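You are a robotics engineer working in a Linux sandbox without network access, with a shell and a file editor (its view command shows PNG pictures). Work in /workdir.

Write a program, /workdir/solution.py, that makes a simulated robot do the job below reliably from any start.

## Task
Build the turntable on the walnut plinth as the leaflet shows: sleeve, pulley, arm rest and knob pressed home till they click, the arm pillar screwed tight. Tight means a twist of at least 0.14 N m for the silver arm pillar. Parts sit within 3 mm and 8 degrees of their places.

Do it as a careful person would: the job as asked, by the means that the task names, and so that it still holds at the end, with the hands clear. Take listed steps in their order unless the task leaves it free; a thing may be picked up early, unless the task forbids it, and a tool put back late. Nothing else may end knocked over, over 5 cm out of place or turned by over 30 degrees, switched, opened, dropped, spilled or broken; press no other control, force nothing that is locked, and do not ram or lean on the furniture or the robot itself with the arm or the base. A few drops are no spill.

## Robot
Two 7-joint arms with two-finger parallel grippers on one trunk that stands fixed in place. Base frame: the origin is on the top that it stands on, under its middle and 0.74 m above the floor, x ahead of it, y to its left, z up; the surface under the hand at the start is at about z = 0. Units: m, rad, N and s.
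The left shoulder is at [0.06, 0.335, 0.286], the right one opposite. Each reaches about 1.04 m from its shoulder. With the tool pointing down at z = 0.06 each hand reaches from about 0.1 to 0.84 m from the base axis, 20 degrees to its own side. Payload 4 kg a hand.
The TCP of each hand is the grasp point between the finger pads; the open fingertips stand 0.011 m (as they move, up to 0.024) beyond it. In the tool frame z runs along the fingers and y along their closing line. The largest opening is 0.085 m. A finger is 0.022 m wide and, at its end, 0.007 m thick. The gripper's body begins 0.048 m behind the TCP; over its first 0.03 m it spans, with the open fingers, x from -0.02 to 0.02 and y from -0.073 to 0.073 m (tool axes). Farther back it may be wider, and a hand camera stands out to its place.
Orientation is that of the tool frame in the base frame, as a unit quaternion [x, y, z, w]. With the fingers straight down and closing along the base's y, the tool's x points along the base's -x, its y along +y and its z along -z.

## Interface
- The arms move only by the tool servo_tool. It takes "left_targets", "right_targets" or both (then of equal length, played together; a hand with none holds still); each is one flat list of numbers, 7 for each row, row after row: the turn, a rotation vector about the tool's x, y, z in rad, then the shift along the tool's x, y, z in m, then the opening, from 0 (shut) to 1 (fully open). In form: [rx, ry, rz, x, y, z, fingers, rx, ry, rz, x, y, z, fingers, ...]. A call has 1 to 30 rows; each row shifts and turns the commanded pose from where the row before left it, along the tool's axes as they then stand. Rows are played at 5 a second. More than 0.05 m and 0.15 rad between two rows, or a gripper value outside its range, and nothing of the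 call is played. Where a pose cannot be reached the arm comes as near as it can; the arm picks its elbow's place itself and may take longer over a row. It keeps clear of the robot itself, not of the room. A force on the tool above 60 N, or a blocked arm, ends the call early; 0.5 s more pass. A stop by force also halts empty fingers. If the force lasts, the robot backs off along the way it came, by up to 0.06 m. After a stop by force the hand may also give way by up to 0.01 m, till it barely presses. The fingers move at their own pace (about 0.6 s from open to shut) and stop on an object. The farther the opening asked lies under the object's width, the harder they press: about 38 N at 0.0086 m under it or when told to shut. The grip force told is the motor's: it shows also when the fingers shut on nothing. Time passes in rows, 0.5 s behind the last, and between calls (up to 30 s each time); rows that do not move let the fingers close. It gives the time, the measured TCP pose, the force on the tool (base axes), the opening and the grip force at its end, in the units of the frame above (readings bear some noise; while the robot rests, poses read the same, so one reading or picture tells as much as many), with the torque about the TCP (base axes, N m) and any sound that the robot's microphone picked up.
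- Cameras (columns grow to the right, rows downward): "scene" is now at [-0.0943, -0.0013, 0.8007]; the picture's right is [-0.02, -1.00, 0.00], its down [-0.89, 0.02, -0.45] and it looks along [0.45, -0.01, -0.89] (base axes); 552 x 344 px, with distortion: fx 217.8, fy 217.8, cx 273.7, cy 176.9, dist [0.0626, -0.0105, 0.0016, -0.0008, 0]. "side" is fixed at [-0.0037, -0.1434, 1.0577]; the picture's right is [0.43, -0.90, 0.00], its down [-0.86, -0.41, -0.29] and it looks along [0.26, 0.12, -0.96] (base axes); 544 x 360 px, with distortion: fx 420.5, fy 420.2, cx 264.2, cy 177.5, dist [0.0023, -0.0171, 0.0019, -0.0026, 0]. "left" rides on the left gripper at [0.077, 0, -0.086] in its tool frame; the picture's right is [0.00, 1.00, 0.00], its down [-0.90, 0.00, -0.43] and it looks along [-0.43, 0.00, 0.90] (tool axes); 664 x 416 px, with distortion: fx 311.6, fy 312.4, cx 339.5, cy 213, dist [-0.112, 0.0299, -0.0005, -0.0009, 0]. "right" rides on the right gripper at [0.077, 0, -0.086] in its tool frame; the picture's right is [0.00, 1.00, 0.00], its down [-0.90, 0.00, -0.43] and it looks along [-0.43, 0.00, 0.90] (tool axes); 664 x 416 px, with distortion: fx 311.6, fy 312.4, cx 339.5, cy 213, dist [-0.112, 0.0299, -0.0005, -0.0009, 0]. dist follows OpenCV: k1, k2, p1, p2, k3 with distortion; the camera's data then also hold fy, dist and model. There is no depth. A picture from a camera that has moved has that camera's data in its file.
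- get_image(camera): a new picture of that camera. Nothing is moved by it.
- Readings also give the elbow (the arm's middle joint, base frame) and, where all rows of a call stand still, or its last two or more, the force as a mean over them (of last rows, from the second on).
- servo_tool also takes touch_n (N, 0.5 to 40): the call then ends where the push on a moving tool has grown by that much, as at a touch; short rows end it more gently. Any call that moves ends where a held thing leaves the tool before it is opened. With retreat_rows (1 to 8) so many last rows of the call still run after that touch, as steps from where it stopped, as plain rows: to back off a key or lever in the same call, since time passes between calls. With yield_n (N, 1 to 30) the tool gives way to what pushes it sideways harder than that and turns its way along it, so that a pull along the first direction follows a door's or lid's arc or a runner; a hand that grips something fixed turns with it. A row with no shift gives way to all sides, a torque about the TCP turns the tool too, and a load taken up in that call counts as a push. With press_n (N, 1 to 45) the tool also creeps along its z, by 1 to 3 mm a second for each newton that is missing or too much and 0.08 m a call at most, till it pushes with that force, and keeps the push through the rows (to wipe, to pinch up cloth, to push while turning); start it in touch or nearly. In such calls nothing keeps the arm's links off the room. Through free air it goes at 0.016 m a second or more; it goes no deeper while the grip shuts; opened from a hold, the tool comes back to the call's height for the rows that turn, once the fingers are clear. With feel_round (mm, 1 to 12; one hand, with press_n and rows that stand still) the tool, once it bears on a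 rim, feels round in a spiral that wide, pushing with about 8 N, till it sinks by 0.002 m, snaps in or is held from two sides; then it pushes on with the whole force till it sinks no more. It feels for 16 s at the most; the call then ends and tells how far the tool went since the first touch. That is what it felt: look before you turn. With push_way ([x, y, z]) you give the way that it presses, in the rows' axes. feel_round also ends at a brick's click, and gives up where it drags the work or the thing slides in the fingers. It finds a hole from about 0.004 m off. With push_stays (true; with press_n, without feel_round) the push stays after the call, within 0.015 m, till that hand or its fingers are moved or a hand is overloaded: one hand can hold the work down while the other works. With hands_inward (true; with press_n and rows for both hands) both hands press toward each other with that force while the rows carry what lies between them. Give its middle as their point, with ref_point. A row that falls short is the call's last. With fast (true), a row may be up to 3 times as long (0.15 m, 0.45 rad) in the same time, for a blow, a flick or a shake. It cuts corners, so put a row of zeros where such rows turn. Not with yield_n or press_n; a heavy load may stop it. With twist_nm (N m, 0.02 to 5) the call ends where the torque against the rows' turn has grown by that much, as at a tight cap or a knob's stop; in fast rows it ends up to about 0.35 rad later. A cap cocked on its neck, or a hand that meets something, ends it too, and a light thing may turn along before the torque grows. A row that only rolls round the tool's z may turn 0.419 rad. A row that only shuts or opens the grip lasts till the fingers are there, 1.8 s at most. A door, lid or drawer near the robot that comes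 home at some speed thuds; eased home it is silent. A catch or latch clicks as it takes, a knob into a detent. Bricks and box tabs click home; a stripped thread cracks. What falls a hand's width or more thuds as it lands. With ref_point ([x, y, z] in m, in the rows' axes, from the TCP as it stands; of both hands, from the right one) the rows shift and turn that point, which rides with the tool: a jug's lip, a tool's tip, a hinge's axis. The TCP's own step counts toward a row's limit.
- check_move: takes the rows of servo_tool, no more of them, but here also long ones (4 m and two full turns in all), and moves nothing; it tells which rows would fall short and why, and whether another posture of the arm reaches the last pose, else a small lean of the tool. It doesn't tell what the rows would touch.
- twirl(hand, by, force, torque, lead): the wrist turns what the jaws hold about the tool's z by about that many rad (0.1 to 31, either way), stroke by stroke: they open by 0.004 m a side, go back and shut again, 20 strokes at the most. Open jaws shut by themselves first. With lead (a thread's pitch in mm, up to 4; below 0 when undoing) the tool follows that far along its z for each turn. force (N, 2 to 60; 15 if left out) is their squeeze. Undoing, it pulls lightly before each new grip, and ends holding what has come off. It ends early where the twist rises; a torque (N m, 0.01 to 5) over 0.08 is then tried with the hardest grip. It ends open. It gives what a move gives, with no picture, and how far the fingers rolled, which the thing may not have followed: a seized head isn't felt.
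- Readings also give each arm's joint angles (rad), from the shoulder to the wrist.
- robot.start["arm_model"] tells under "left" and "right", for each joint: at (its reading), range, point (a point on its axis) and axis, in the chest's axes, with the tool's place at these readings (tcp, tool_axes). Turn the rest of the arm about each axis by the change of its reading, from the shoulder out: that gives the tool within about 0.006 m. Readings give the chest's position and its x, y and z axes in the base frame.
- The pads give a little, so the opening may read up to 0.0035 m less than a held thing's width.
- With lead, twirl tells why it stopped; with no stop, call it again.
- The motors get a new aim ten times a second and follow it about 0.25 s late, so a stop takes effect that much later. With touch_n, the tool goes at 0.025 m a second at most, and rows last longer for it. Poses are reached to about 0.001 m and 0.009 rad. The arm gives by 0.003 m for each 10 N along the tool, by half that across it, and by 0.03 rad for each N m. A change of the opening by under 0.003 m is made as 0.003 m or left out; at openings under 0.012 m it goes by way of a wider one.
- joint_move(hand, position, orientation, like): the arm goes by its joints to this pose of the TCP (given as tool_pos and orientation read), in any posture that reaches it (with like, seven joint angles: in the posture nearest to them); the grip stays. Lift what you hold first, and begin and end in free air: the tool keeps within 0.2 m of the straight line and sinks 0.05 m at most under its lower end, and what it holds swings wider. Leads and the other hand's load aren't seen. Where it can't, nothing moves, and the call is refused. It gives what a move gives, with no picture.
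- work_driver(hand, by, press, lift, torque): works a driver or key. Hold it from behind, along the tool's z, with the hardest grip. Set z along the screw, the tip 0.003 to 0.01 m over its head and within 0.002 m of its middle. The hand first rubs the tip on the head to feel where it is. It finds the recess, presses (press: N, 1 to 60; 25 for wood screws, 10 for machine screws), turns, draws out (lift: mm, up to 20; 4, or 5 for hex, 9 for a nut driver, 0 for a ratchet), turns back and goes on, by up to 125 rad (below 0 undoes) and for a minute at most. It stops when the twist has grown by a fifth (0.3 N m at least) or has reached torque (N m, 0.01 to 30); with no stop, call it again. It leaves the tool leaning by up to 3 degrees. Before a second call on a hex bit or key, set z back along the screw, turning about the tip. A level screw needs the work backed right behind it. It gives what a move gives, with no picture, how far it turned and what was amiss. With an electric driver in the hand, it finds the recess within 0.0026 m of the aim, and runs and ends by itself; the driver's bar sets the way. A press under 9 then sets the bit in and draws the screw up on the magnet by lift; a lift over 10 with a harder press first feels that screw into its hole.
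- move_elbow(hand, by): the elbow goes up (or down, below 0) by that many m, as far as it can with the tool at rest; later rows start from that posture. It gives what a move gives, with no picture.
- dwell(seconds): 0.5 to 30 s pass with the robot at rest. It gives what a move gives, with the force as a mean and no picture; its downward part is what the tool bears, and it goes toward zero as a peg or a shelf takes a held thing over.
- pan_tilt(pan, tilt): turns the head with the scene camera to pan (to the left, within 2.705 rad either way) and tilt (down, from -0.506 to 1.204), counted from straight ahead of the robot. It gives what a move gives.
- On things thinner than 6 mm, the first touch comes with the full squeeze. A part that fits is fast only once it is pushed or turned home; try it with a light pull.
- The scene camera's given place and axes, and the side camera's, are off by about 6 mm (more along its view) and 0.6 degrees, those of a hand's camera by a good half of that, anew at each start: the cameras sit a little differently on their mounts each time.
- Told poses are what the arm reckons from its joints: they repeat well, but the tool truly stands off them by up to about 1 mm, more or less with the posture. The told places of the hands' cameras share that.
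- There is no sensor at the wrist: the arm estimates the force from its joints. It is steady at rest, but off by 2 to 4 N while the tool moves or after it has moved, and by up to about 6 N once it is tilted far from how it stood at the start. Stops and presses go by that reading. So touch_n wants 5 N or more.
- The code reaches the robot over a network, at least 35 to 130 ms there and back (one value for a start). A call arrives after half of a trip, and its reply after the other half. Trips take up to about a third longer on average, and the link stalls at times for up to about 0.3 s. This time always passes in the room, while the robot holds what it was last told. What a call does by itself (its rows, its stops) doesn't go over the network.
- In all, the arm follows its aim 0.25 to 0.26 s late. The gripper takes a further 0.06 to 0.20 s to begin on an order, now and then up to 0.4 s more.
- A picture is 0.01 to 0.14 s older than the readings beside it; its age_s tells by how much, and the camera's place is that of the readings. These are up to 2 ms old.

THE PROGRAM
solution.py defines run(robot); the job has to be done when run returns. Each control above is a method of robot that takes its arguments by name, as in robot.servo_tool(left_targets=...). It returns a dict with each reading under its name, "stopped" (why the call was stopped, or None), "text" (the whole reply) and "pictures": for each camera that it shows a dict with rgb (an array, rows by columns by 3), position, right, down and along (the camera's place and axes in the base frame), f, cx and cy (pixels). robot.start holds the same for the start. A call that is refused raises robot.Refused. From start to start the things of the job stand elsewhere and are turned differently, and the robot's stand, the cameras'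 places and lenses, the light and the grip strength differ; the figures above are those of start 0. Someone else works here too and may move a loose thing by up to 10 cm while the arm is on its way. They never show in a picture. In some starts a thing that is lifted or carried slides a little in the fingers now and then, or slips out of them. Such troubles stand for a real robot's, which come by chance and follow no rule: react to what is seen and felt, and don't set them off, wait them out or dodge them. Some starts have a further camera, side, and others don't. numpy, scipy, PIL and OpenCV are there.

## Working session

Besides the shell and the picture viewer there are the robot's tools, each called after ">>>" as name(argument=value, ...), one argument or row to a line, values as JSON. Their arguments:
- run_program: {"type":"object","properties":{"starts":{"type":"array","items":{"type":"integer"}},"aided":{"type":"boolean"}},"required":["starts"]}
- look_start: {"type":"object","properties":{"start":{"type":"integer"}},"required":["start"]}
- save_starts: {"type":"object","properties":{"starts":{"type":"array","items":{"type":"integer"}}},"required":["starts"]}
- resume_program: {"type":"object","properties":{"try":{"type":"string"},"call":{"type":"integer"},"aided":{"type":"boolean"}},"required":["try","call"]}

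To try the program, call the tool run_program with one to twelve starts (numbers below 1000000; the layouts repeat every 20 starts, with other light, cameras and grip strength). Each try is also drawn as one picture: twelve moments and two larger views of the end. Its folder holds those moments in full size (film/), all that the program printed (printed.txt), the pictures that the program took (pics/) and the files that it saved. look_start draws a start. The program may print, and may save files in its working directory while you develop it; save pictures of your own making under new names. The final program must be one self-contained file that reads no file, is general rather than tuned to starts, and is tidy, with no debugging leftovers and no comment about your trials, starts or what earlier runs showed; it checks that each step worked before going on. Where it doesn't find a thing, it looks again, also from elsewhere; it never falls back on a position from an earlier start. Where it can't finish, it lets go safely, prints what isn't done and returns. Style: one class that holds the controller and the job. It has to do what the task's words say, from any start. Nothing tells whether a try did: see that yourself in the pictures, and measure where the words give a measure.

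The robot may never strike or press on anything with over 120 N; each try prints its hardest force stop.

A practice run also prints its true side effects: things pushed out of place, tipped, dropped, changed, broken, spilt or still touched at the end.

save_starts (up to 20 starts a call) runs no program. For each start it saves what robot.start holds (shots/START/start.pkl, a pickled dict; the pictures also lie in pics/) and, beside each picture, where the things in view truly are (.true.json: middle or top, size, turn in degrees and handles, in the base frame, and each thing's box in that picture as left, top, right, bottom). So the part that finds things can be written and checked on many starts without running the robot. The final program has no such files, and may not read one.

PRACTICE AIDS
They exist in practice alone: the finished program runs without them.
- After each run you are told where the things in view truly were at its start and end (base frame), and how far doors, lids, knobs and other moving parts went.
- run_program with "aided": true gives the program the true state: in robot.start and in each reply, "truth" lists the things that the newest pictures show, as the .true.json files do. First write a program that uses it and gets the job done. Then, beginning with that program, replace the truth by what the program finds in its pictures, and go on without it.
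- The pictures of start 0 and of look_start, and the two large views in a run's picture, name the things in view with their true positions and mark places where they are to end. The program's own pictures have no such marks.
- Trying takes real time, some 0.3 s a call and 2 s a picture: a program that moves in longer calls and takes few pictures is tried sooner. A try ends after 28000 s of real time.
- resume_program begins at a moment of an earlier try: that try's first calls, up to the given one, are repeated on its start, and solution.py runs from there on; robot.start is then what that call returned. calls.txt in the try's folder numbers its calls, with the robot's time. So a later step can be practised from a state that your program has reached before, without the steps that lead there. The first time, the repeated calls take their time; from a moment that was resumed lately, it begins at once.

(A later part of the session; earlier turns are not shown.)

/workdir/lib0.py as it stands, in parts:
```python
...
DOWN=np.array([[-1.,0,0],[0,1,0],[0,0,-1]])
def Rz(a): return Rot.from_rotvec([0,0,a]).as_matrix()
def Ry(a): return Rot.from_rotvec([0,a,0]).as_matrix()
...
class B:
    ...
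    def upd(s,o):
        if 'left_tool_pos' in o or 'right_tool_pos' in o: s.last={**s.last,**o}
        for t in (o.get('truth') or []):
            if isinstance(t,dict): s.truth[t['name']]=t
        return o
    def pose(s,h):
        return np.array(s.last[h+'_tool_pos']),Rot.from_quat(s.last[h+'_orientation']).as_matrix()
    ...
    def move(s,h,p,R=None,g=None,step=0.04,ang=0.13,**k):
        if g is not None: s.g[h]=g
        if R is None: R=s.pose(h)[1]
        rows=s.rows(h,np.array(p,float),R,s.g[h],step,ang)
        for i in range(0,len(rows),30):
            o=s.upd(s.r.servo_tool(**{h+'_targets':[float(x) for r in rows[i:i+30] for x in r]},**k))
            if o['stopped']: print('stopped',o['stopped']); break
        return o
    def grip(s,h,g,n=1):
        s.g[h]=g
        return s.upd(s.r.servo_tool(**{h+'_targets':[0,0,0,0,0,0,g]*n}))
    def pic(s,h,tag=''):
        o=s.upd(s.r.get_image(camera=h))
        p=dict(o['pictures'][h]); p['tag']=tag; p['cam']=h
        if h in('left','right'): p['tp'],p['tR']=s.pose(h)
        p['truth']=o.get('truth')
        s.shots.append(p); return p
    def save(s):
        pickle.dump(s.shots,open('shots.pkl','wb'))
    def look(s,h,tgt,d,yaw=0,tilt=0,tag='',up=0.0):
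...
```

View /workdir/v/a.png

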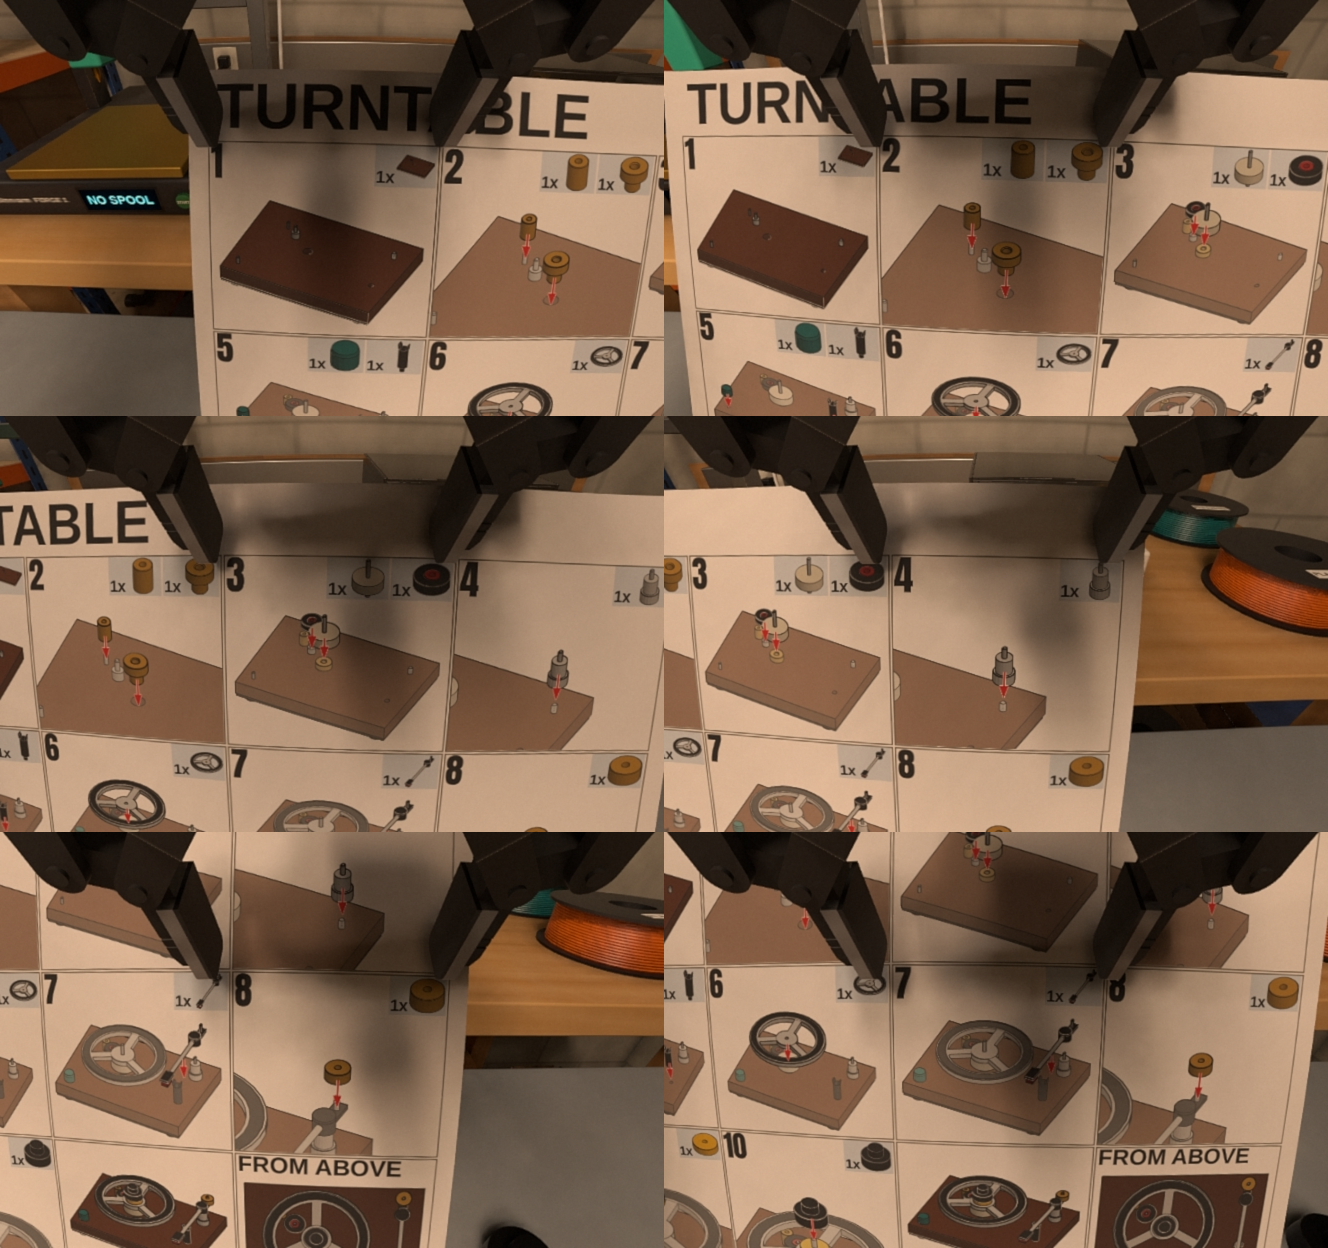

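View /workdir/v/b.png

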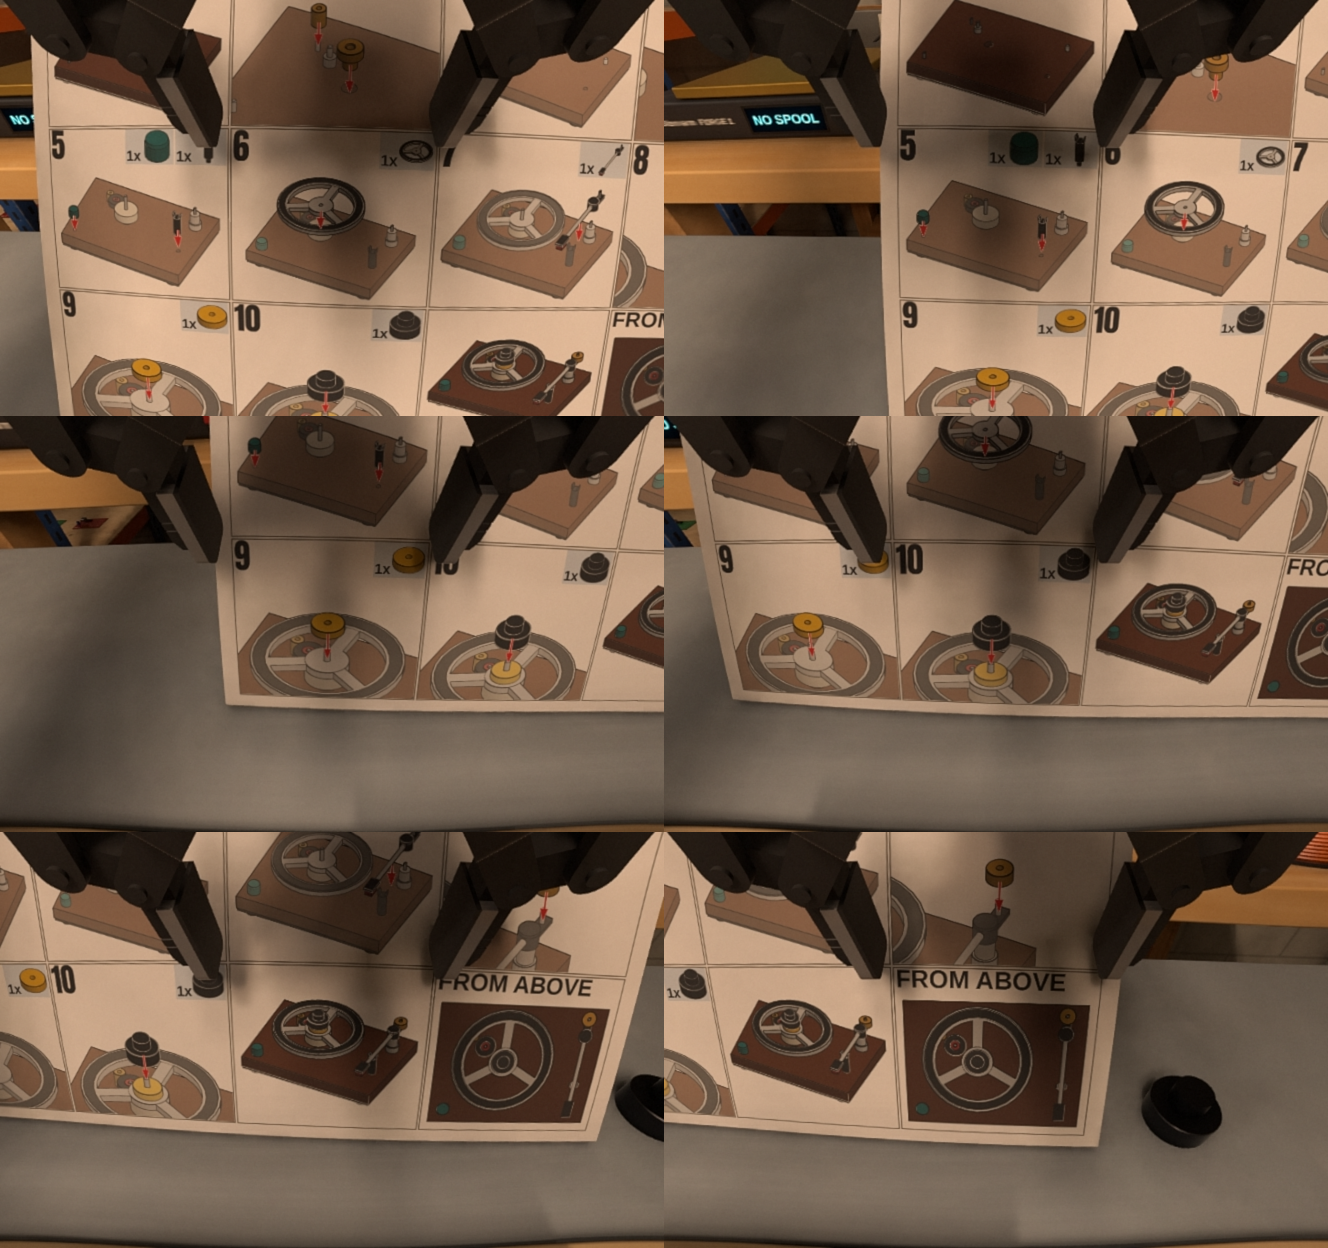

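```bash
cd /workdir
python3 -c "
import pickle,cv2,numpy as np
S=pickle.load(open('runs/002_start0/shots.pkl','rb'))
ims=[s['rgb'][::-1,::-1,::-1] for s in S]
def c(i,x,y,w=220,h=190): return cv2.resize(ims[i][y:y+h,x:x+w],None,fx=3,fy=3,interpolation=cv2.INTER_CUBIC)
a=np.vstack([np.hstack([c(1,215,135),c(2,230,135)]),np.hstack([c(7,230,125),c(11,225,125)])])
cv2.imwrite('v/a.png',np.clip((a/255.)**0.7*300,0,255))
"
cp lib0.py solution.py; cat >> solution.py <<'EOF'
def run(robot):
    b=B(robot)
    T=dict(b.truth)
    b.move('left',[0.35,0.45,0.3])
    for n in ['cream drive hub','black record weight','yellow singles adapter','rubber idler wheel','silver arm pillar','brass motor pulley','black arm rest','teal speed knob','brass bearing sleeve','brass counterweight']:
        c=np.array(T[n]['centre'])
        yaw=0 if c[0]>0.22 else (np.pi/2 if n!='brass counterweight' else 2.4)
        if n=='cream drive hub': d=0.17
        else: d=0.15
        p=b.pose('right')[0]; b.move('right',[p[0],p[1],0.16])
        b.move('right',[c[0],c[1],0.16],Rz(yaw)@DOWN)
        b.look('right',c,d,yaw,0,tag=n)
        b.look('right',c,d+0.01,yaw,0.55,tag=n)
    p=b.pose('right')[0]; b.move('right',[p[0],p[1],0.2])
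    b.move('right',[0.35,-0.15,0.2],DOWN)
    for c in ([0.42,-0.115,0.035],[0.28,-0.115,0.035]):
        b.look('right',c,0.16,0,0,tag='arm')
        b.look('right',c,0.16,np.pi/2,0,tag='arm')
        b.look('right',c,0.17,np.pi/2,0.6,tag='arm')
    b.move('right',[0.3,-0.15,0.22],DOWN)
    for c in ([0.41,-0.03,0.05],[0.32,-0.03,0.05]):
        b.look('right',c,0.16,0.8,0,tag='pl')
        b.look('right',c,0.17,np.pi/2,0.6,tag='pl')
    b.move('right',[0.35,-0.35,0.25],DOWN)
    b.move('left',[0.35,0.2,0.25],DOWN)
    for c in ([0.39,0.135,0.05],[0.27,0.2,0.05]):
        b.look('left',c,0.16,-0.8,0,tag='pl')
        b.look('left',c,0.17,-np.pi/2,0.6,tag='pl')
    b.move('left',[0.35,0.3,0.25],DOWN)
    b.look('left',[0.335,0.38,0.02],0.2,0,0,tag='platter')
    b.look('left',[0.335,0.38,0.02],0.22,-0.6,0.6,tag='platter')
    b.save()
EOF
```

```text
[ WARN:0@0.082] global loadsave.cpp:1063 imwrite_ Unsupported depth image for selected encoder is fallbacked to CV_8U.
```

View /workdir/v/a.png

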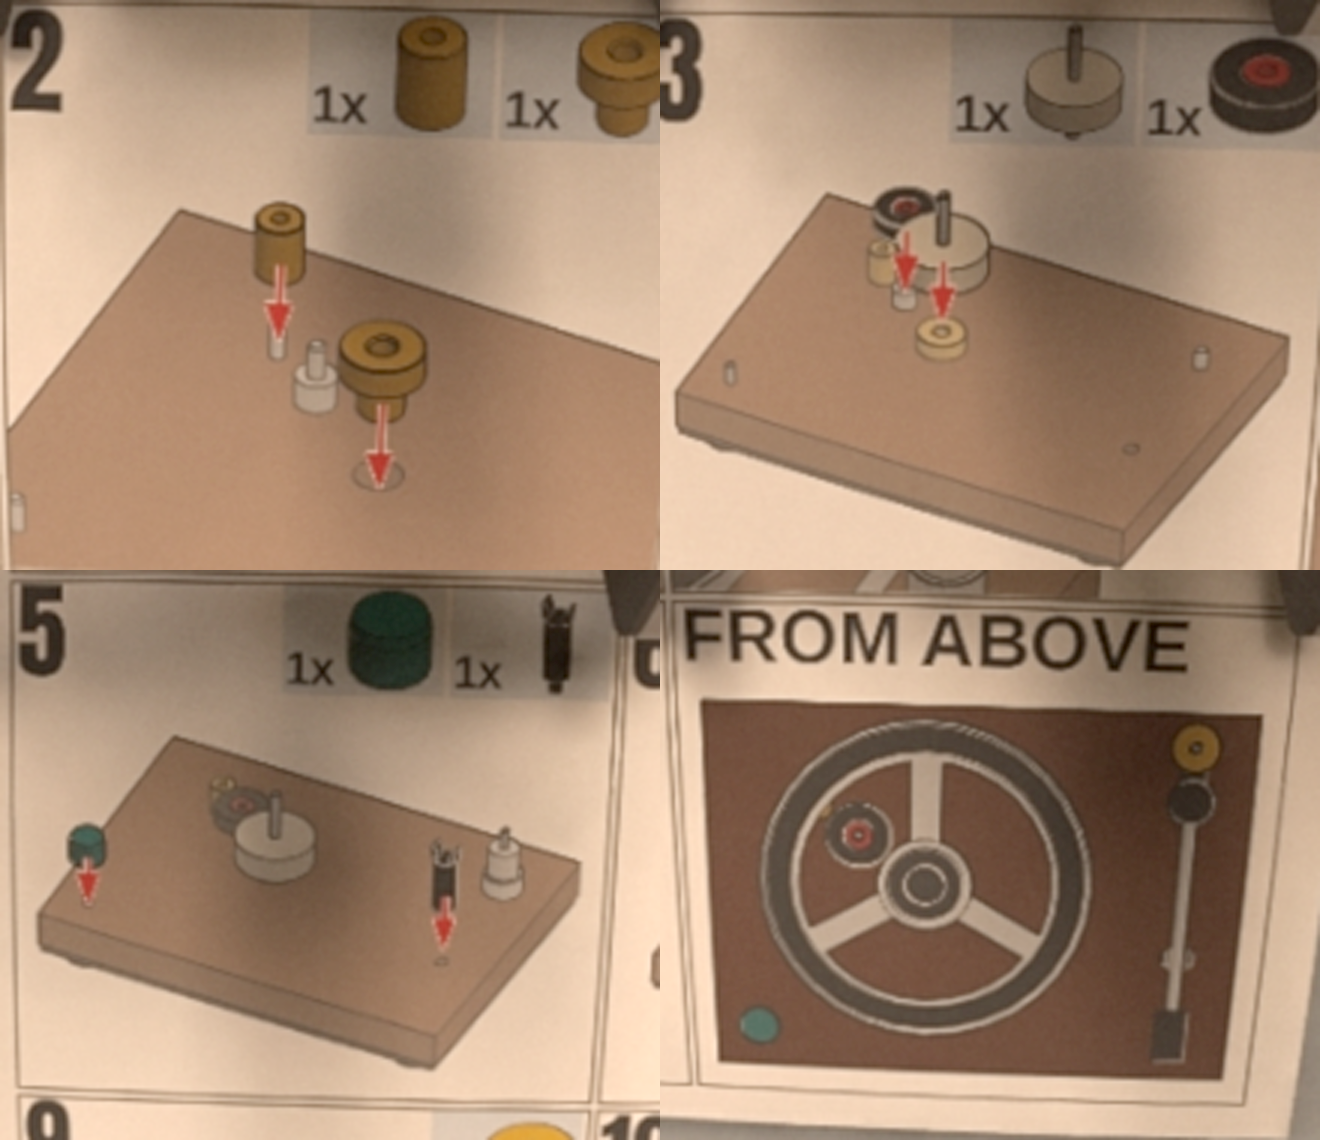

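>>> run_program(
  starts=[0],
  aided=true,
)

```text
start 0: the program ran to its end; ended at 118 s after 99 calls; force stops 0; side effects: none; picture: runs/003_start0/film.png
truly, at the start (base frame, m): walnut plinth middle [0.347, 0.08, 0.042], turned -90.0 degrees; rubber idler wheel middle [0.363, -0.302, 0.015], turned -78.0 degrees; brass counterweight middle [0.086, -0.139, 0.006], turned -73.0 degrees; yellow singles adapter middle [0.422, -0.188, 0.014], turned -131.0 degrees; black record weight middle [0.546, -0.18, 0.014], turned -45.0 degrees; cream drive hub middle [0.46, -0.289, 0.046], turned -136.0 degrees; spoked platter middle [0.335, 0.38, 0.022], turned -90.0 degrees; tonearm middle [0.349, -0.115, 0.033], turned -90.0 degrees; brass bearing sleeve middle [0.178, 0.029, 0.014], turned 92.0 degrees; brass motor pulley middle [0.273, -0.292, 0.017], turned -88.0 degrees; black arm rest middle [0.239, -0.376, 0.008], turned 38.0 degrees; teal speed knob middle [0.146, -0.106, 0.009], turned -118.0 degrees; silver arm pillar middle [0.3, -0.24, 0.033], turned -90.0 degrees; turntable leaflet middle [0.613, 0.087, 0.133], turned -92.0 degrees; turntable project board middle [0.335, 0.08, 0.017], turned -90.0 degrees; yellow t-shirt middle [0.384, -0.45, 0.035], its own corners (two of the hem, then the upper outer ends) [[0.303, -0.445, 0.002], [0.379, -0.427, 0.001], [0.4, -0.548, 0.001], [0.323, -0.377, 0.003]], the middle of its top edge [0.476, -0.503, 0.002], 17% lying open
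truly, at the end (base frame, m): walnut plinth middle [0.347, 0.08, 0.042], turned -90.0 degrees; rubber idler wheel middle [0.363, -0.302, 0.015], turned -78.0 degrees; brass counterweight middle [0.086, -0.139, 0.006], turned -73.0 degrees; yellow singles adapter middle [0.422, -0.188, 0.014], turned -131.0 degrees; black record weight middle [0.546, -0.18, 0.014], turned -45.0 degrees; cream drive hub middle [0.46, -0.289, 0.046], turned -136.0 degrees; spoked platter middle [0.335, 0.38, 0.022], turned -90.0 degrees; tonearm middle [0.349, -0.115, 0.033], turned -90.0 degrees; brass bearing sleeve middle [0.178, 0.029, 0.014], turned 92.0 degrees; brass motor pulley middle [0.273, -0.292, 0.017], turned -88.0 degrees; black arm rest middle [0.239, -0.376, 0.008], turned 38.0 degrees; teal speed knob middle [0.146, -0.106, 0.009], turned -118.0 degrees; silver arm pillar middle [0.3, -0.24, 0.033], turned -90.0 degrees; green shorts middle [0.364, 0.614, 0.033], its own corners (two of the hem, then the upper outer ends) [[0.354, 0.568, 0.001], [0.484, 0.577, 0.001], [0.483, 0.682, 0.006], [0.334, 0.707, 0.002]], the middle of its top edge [0.44, 0.634, 0.001], 18% lying open; yellow t-shirt middle [0.384, -0.449, 0.033], its own corners (two of the hem, then the upper outer ends) [[0.303, -0.445, 0.002], [0.379, -0.427, 0.001], [0.4, -0.548, 0.001], [0.323, -0.377, 0.003]], the middle of its top edge [0.476, -0.502, 0.002], 17% lying open; turntable project board middle [0.335, 0.08, 0.017], turned -90.0 degrees
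.002] 6.3
cream drive hub err [0.0038 0.     0.0011] [ 0.0038  0.0343 -0.0011] 9.4
black record weight err [-0.0005  0.0002  0.0004] [-0.002  0.    -0.004] 14.6
black record weight err [ 0.0004  0.0005 -0.    ] [ 0.0058 -0.0011 -0.0016] 16.4
yellow singles adapter err [-0.0006  0.      0.0006] [0.    0.    0.006] 21.8
yellow singles adapter err [0.0015 0.0013 0.0006] [-0.0011  0.0071 -0.0039] 24.2
rubber idler wheel err [-0.0003 -0.0003  0.0005] [ 0.004 -0.002  0.   ] 28.9
rubber idler wheel err [ 0.0193 -0.0001 -0.0023] [ 0.0014  0.2871 -0.0025] 30.1
silver arm pillar err [ 0.      0.0006 -0.0004] [-0.004  0.004  0.   ] 33.4
silver arm pillar err [ 0.0253  0.0003 -0.003 ] [-0.0072  0.3859  0.0041] 34.8
brass motor pulley err [-0.0004 -0.0007 -0.0006] [0.004 0.006 0.   ] 38.0
brass motor pulley err [ 0.0342 -0.0006 -0.0039] [0.0075 0.52   0.0042] 39.0
black arm rest err [-0.0059  0.0004  0.0541] [ 0.     0.006 -0.002] 42.6
black arm rest err [ 0.0306 -0.0005  0.0502] [ 0.0039  0.556  -0.0011] 43.8
teal speed knob err [0.0001 0.0004 0.0004] [-0.     -0.0028  0.0057] 50.7
teal speed knob err [ 0.0016  0.0325 -0.0025] [0.0029 0.4523 0.0051] 51.6
brass bearing sleeve err [-0.0002  0.0002  0.0007] [-0.0042  0.0014 -0.0057] 55.5
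brass bearing sleeve err [0.0009 0.0057 0.0001] [0.0008 0.0559 0.0027] 57.1
brass counterweight err [ 0.0039 -0.003   0.0454] [-0.0067  0.0048  0.0012] 62.0
brass counterweight err [-0.0227  0.0226  0.0408] [-0.0109  0.548   0.0044] 62.8
arm err [-0.0004  0.      0.0011] [ 0.004 -0.002 -0.004] 70.4
arm err [ 0.0005  0.0001 -0.0009] [-0.0042 -0.0014  0.0028] 73.6
arm err [-0.0003  0.017   0.0003] [-0.0019  0.2446  0.0035] 75.4
arm err [-0.0001  0.0004 -0.0009] [ 0.008 -0.002  0.002] 78.7
arm err [-0.0006  0.0003  0.0002] [ 0.  0. -0.] 81.9
arm err [0.0006 0.0058 0.0001] [ 0.0023  0.0912 -0.0022] 83.8
pl err [-0.0009  0.0004 -0.0002] [-0.0018 -0.0008 -0.0037] 89.0
pl err [-0.0002 -0.0001  0.0002] [ 0.0014 -0.0046 -0.0004] 92.2
pl err [ 0.0005  0.0003 -0.0007] [0.0029 0.0034 0.0033] 95.2
pl err [ 0.0001 -0.      0.0006] [ 0.0063 -0.0015 -0.0034] 97.4
pl err [-0.0006  0.0002  0.0007] [ 0.0003 -0.0045 -0.0007] 104.9
pl err [-0.0006 -0.0015  0.0001] [-0.0116  0.0308 -0.0423] 108.4
pl err [ 0.0004 -0.0001  0.0006] [-0.0089 -0.0006  0.0011] 110.6
pl err [ 0.0034 -0.0234  0.0009] [-0.1383  0.3388 -0.4422] 112.1
platter err [ 0.0008 -0.0001 -0.0012] [-0.002 -0.002  0.004] 116.0
platter err [ 0.0339 -0.0259  0.0067] [-0.1062  0.3422 -0.3445] 117.9
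```

```bash
cd /workdir; cat > vz.py <<'EOF'
import pickle,cv2,numpy as np
def proj(p,X):
    X=np.atleast_2d(X)-np.array(p['position'])
    x=X@np.array(p['right']);y=X@np.array(p['down']);z=X@np.array(p['along'])
    x=x/z;y=y/z;r=x*x+y*y;k1,k2,p1,p2,k3=p['dist']
    d=1+k1*r+k2*r*r+k3*r**3
    return np.c_[p['f']*(x*d+2*p1*x*y+p2*(r+2*x*x))+p['cx'],p['fy']*(y*d+p1*(r+2*y*y)+2*p2*x*y)+p['cy']]
def ray(p,uv):
    K=np.array([[p['f'],0,p['cx']],[0,p['fy'],p['cy']],[0,0,1]])
    q=cv2.undistortPoints(np.array(uv,float).reshape(-1,1,2),K,np.array(p['dist'],float)).reshape(-1,2)
    d=q[:,:1]*p['right']+q[:,1:]*p['down']+p['along']
    return d/np.linalg.norm(d,axis=1,keepdims=True)
def gam(a): return np.clip((a/255.)**0.7*280,0,255).astype(np.uint8)
def crop(p,X,w=60,k=3,h=None):
    h=h or w
    u,v=proj(p,X)[0]
    M=np.array([[-1/k,0,u+w],[0,-1/k,v+h]])
    return gam(cv2.warpAffine(p['rgb'][...,::-1],M,(int(2*w*k),int(2*h*k)),flags=cv2.INTER_CUBIC|cv2.WARP_INVERSE_MAP))
def grid(ims,n):
    ims=list(ims)
    while len(ims)%n: ims.append(np.zeros_like(ims[0]))
    return np.vstack([np.hstack(ims[i:i+n]) for i in range(0,len(ims),n)])
EOF
python3 -c "
from vz import *
S=pickle.load(open('runs/003_start0/shots.pkl','rb'))
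ims=[]
for p in S[:20]:
    c=[t for t in p['truth'] if t['name']==p['tag']][0]['centre']
    ims.append(crop(p,c,*((80,2) if 'hub' in p['tag'] or 'rest' in p['tag'] or 'pillar' in p['tag'] else (53.34,3)))[:320,:320])
cv2.imwrite('v/a.png',grid(ims,4))
cv2.imwrite('v/b.png',grid([gam(p['rgb'][::-1,::-1,::-1]) for p in S[20:26]],2))
cv2.imwrite('v/c.png',grid([gam(p['rgb'][::-1,::-1,::-1]) for p in [S[i] for i in (27,29,30,31,34,35)]],2))
"
```

```text
(no output)
```

View /workdir/v/a.png

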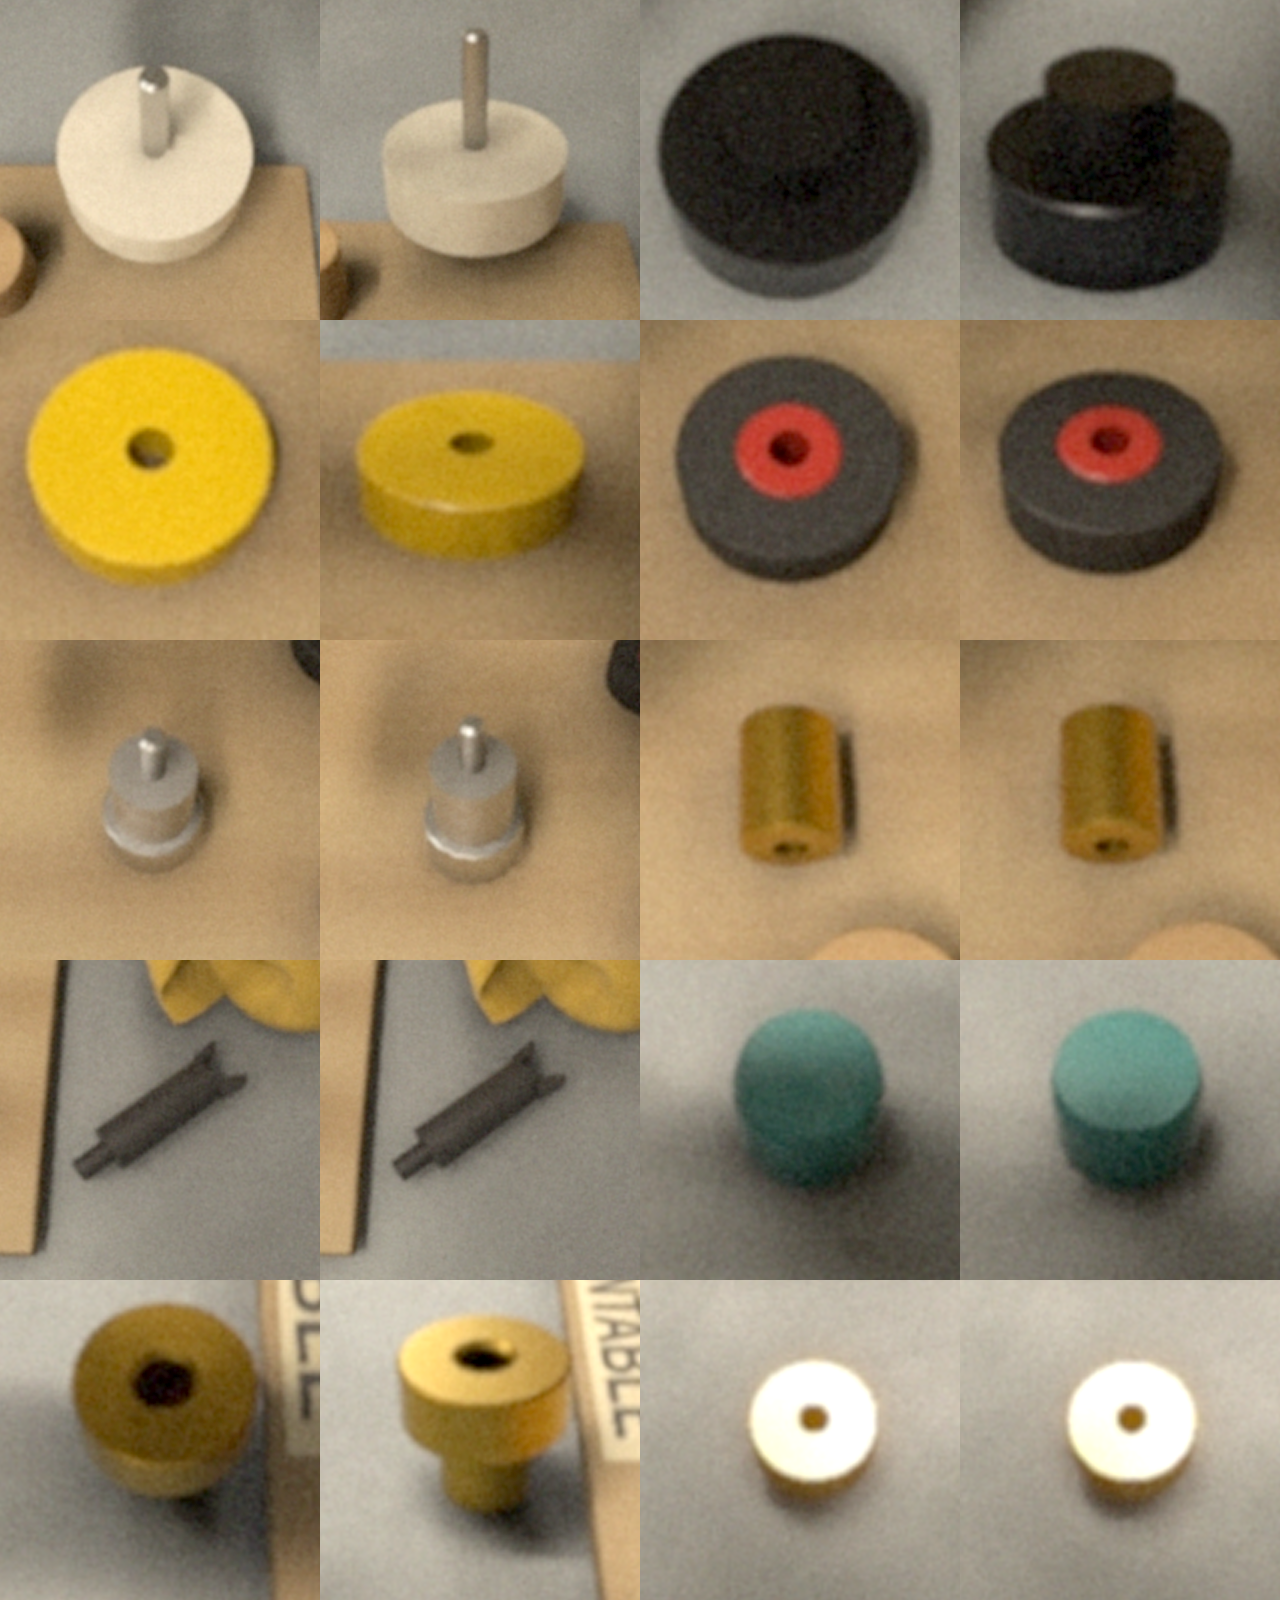

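View /workdir/v/b.png

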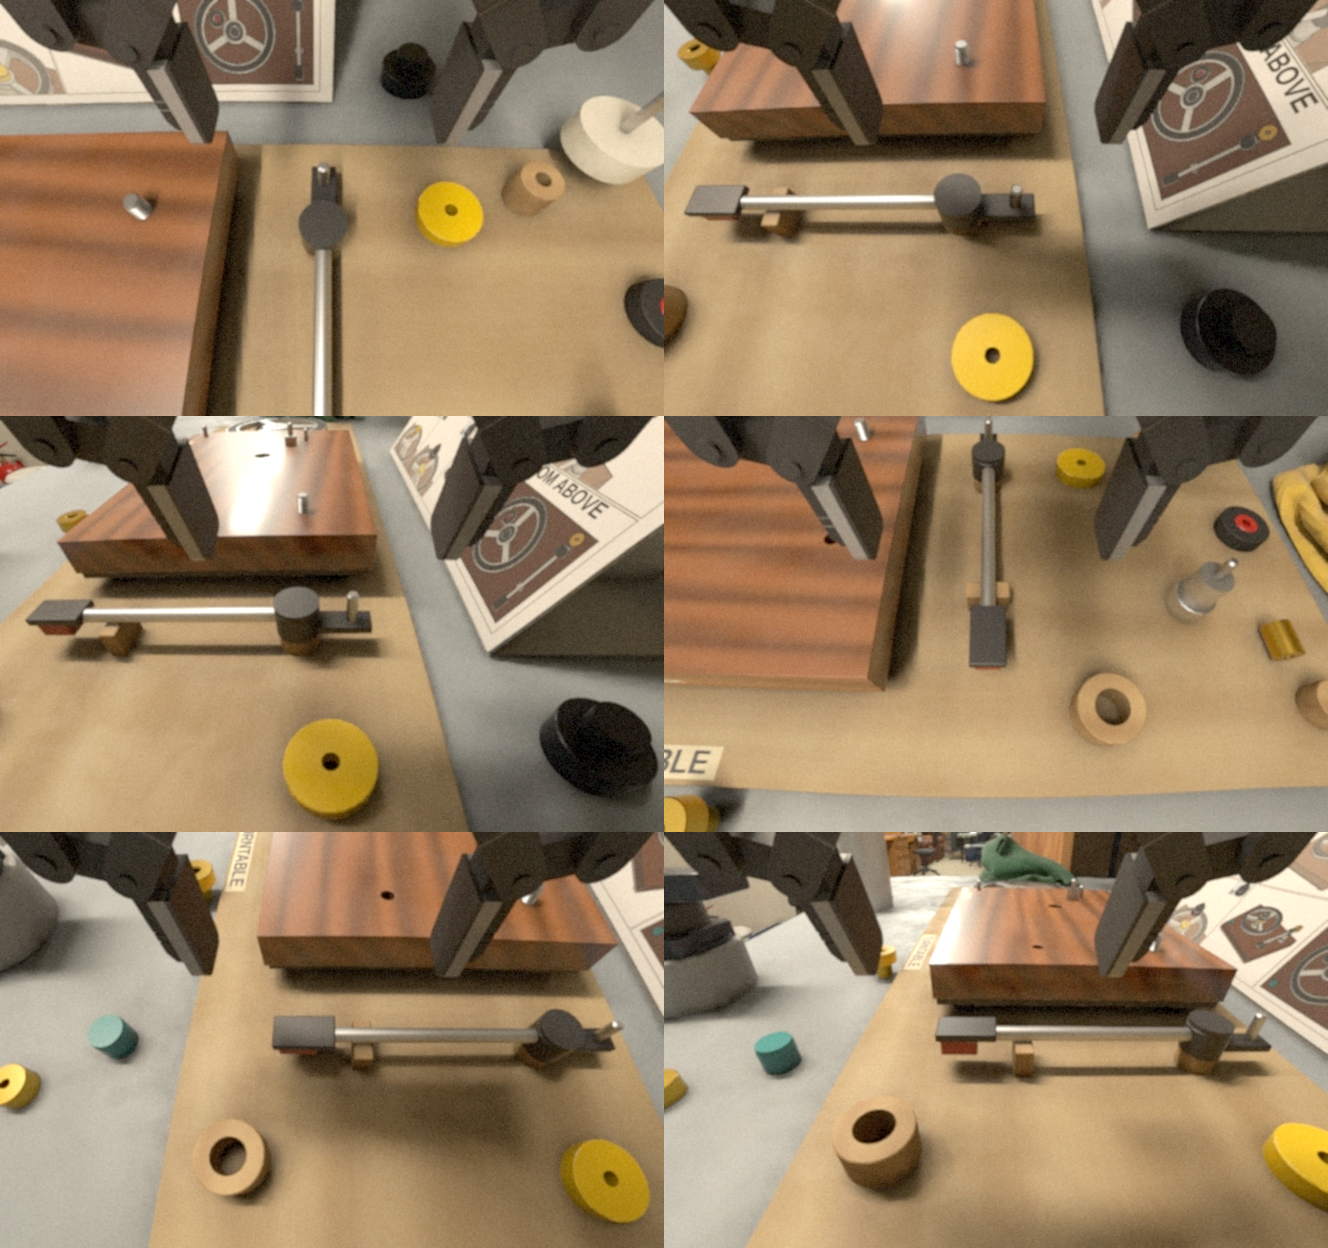

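View /workdir/v/c.png

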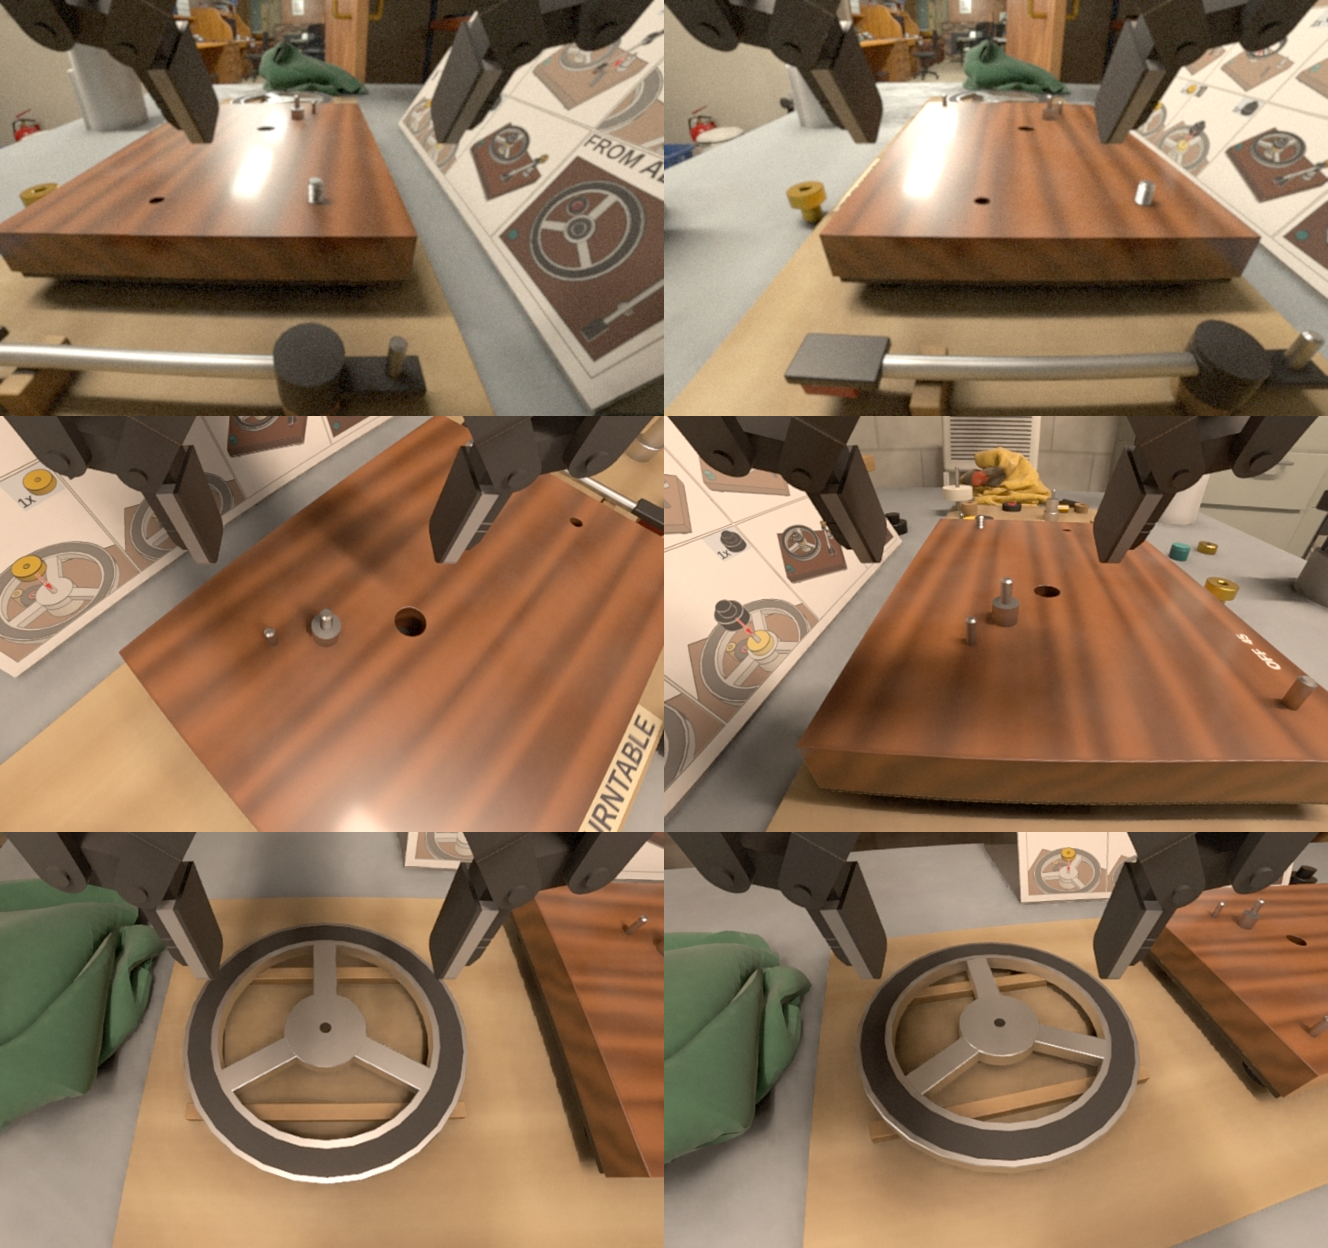

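```bash
cd /workdir
python3 -c "
import pickle,numpy as np
from scipy.spatial.transform import Rotation as R
np.set_printoptions(precision=4,suppress=True,linewidth=200)
for s in range(0,20,2):
    d=pickle.load(open(f'shots/{s}/start.pkl','rb'))
    o=[]
    for h in('left','right'):
        p=d['pictures'][h]; M=R.from_quat(d[h+'_orientation']).as_matrix()
        o+=[M.T@(p['position']-d[h+'_tool_pos']),M.T@p['along'],p['f'],p['rgb'].shape[:2]]
    print(s,*o,list(d['pictures']), d['pictures']['scene']['position'],d['chest position'],d['left_tool_pos'],d['right_tool_pos'])
"
cp lib0.py solution.py; cat >> solution.py <<'EOF'
def run(robot):
    b=B(robot)
    b.move('right',[0.36,-0.12,0.2],DOWN)
    b.move('left',[0.36,0.25,0.32],DOWN)
    q=lambda R:[float(x) for x in Rot.from_matrix(R).as_quat()]
    R=Rz(-np.pi/2)@Ry(-1.12)@DOWN
    o=b.upd(robot.joint_move(hand='left',position=[0.36,0.12,0.3],orientation=q(R)))
    print(o['text'])
    def both(tag):
        p=b.pic('left',tag); p['other']=b.pose('right'); p['w']=b.last['right_grip_width']
    both('side')
    b.move('right',[0.36,-0.12,0.2],Rz(np.pi/2)@DOWN); both('front')
    b.grip('right',0.4); both('front'); b.pic('right','f')
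    b.grip('right',0.0); both('front'); b.pic('right','f')
    b.grip('right',1.0)
    b.move('left',[0.3,0.2,0.3],DOWN)
    b.pic('left','mast')
    for tgt in ([0.15,-0.335,0.05],[0.05,-0.05,0.05],[0.3,0.3,0.05],[0.9,-0.3,0.05]):
        rows=b.rows('right',np.array(tgt),DOWN,1,n=4)
        o=robot.check_move(right_targets=[float(x) for r in rows for x in r]); print(o)
    for pos,R in (([0.15,-0.335,0.05],DOWN),([0.06,-0.2,0.2],DOWN),([0.3,0.3,0.3],DOWN)):
        try: print(robot.joint_move(hand='right',position=pos,orientation=q(R))['text'])
        except robot.Refused as e: print('refused',e)
    for pan,tilt in((-1.2,0.9),(1.2,0.9),(0,0.6)):
        robot.pan_tilt(pan=pan,tilt=tilt); b.pic('scene','room')
    b.save()
EOF
```

```text
0 [ 0.0763 -0.0004 -0.0861] [-0.4299  0.002   0.9028] 311.6 (416, 664) [ 0.0761  0.0015 -0.0858] [-0.4294  0.0028  0.9032] 311.6 (416, 664) ['scene', 'right', 'left', 'side'] [-0.0943 -0.0013  0.8007] [0.0001, -0.0, 0.2859] [0.4283, 0.1684, 0.2887] [0.4953, -0.2236, 0.305]
2 [ 0.0773  0.0006 -0.086 ] [-0.4309  0.0008  0.9024] 311.6 (416, 664) [ 0.0791 -0.001  -0.0855] [-0.4306  0.0009  0.9026] 311.6 (416, 664) ['scene', 'right', 'left', 'side'] [-0.0965  0.0061  0.799 ] [-0.0, -0.0001, 0.2855] [0.4048, 0.363, 0.3202] [0.3746, -0.0366, 0.3589]
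4 [ 0.0782 -0.0001 -0.086 ] [-0.4306  0.0008  0.9025] 311.6 (416, 664) [ 0.0777 -0.0023 -0.0857] [-0.4297 -0.0005  0.903 ] 311.6 (416, 664) ['scene', 'right', 'left', 'side'] [-0.0911  0.0046  0.8037] [0.0001, -0.0002, 0.2859] [0.5351, 0.0954, 0.2676] [0.4834, -0.4024, 0.3377]
6 [ 0.0761  0.0005 -0.0859] [-0.4295  0.0008  0.9031] 311.6 (416, 664) [ 0.0775  0.002  -0.0855] [-0.4294  0.0019  0.9031] 311.6 (416, 664) ['scene', 'right', 'left', 'side'] [-0.1033  0.0165  0.7952] [-0.0, -0.0001, 0.2858] [0.4147, 0.1984, 0.2857] [0.4425, -0.1262, 0.2959]
8 [ 0.0768  0.0011 -0.0861] [-0.4292 -0.0017  0.9032] 311.6 (416, 664) [ 0.079   0.0004 -0.0857] [-0.4301 -0.0002  0.9028] 311.6 (416, 664) ['scene', 'right', 'left', 'side'] [-0.0999  0.012   0.7969] [-0.0, -0.0001, 0.2857] [0.4326, 0.1558, 0.2707] [0.3823, -0.2554, 0.3462]
10 [ 0.0772  0.0006 -0.0863] [-0.4294  0.0018  0.9031] 311.6 (416, 664) [ 0.0788 -0.0002 -0.0859] [-0.4293  0.002   0.9032] 311.6 (416, 664) ['scene', 'right', 'left', 'side'] [-0.0913 -0.0066  0.8038] [-0.0, -0.0001, 0.286] [0.4456, 0.1129, 0.3304] [0.409, -0.211, 0.3383]
12 [ 0.0779  0.0003 -0.0865] [-0.4295 -0.0011  0.9031] 311.6 (416, 664) [ 0.0783 -0.0019 -0.0856] [-0.4287 -0.0007  0.9035] 311.6 (416, 664) ['scene', 'right', 'left', 'side'] [-0.0902 -0.0037  0.8046] [0.0001, -0.0001, 0.2854] [0.4517, 0.0847, 0.3594] [0.4155, -0.3505, 0.301]
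14 [ 0.0778 -0.0003 -0.0859] [-0.4286  0.0002  0.9035] 311.6 (416, 664) [ 0.0768 -0.0024 -0.0855] [-0.4286  0.0001  0.9035] 311.6 (416, 664) ['scene', 'right', 'left', 'side'] [-0.0956 -0.023   0.8031] [-0.0, 0.0001, 0.2858] [0.4562, -0.0575, 0.3758] [0.4308, -0.4557, 0.2678]
16 [ 0.0771  0.0014 -0.0862] [-0.4301 -0.0004  0.9028] 311.6 (416, 664) [ 0.0793 -0.0002 -0.0854] [-0.4307  0.0001  0.9026] 311.6 (416, 664) ['scene', 'right', 'left', 'side'] [-0.1028 -0.0345  0.8017] [-0.0, -0.0, 0.2859] [0.3683, -0.0751, 0.3336] [0.4161, -0.5448, 0.3112]
18 [ 0.0764 -0.0009 -0.0862] [-0.4293  0.0001  0.9032] 311.6 (416, 664) [ 0.0749  0.0002 -0.0857] [-0.4298 -0.0002  0.9029] 311.6 (416, 664) ['scene', 'right', 'left', 'side'] [-0.0983 -0.0039  0.7975] [0.0002, 0.0001, 0.2859] [0.4027, 0.2223, 0.3264] [0.4407, -0.1309, 0.2923]
```

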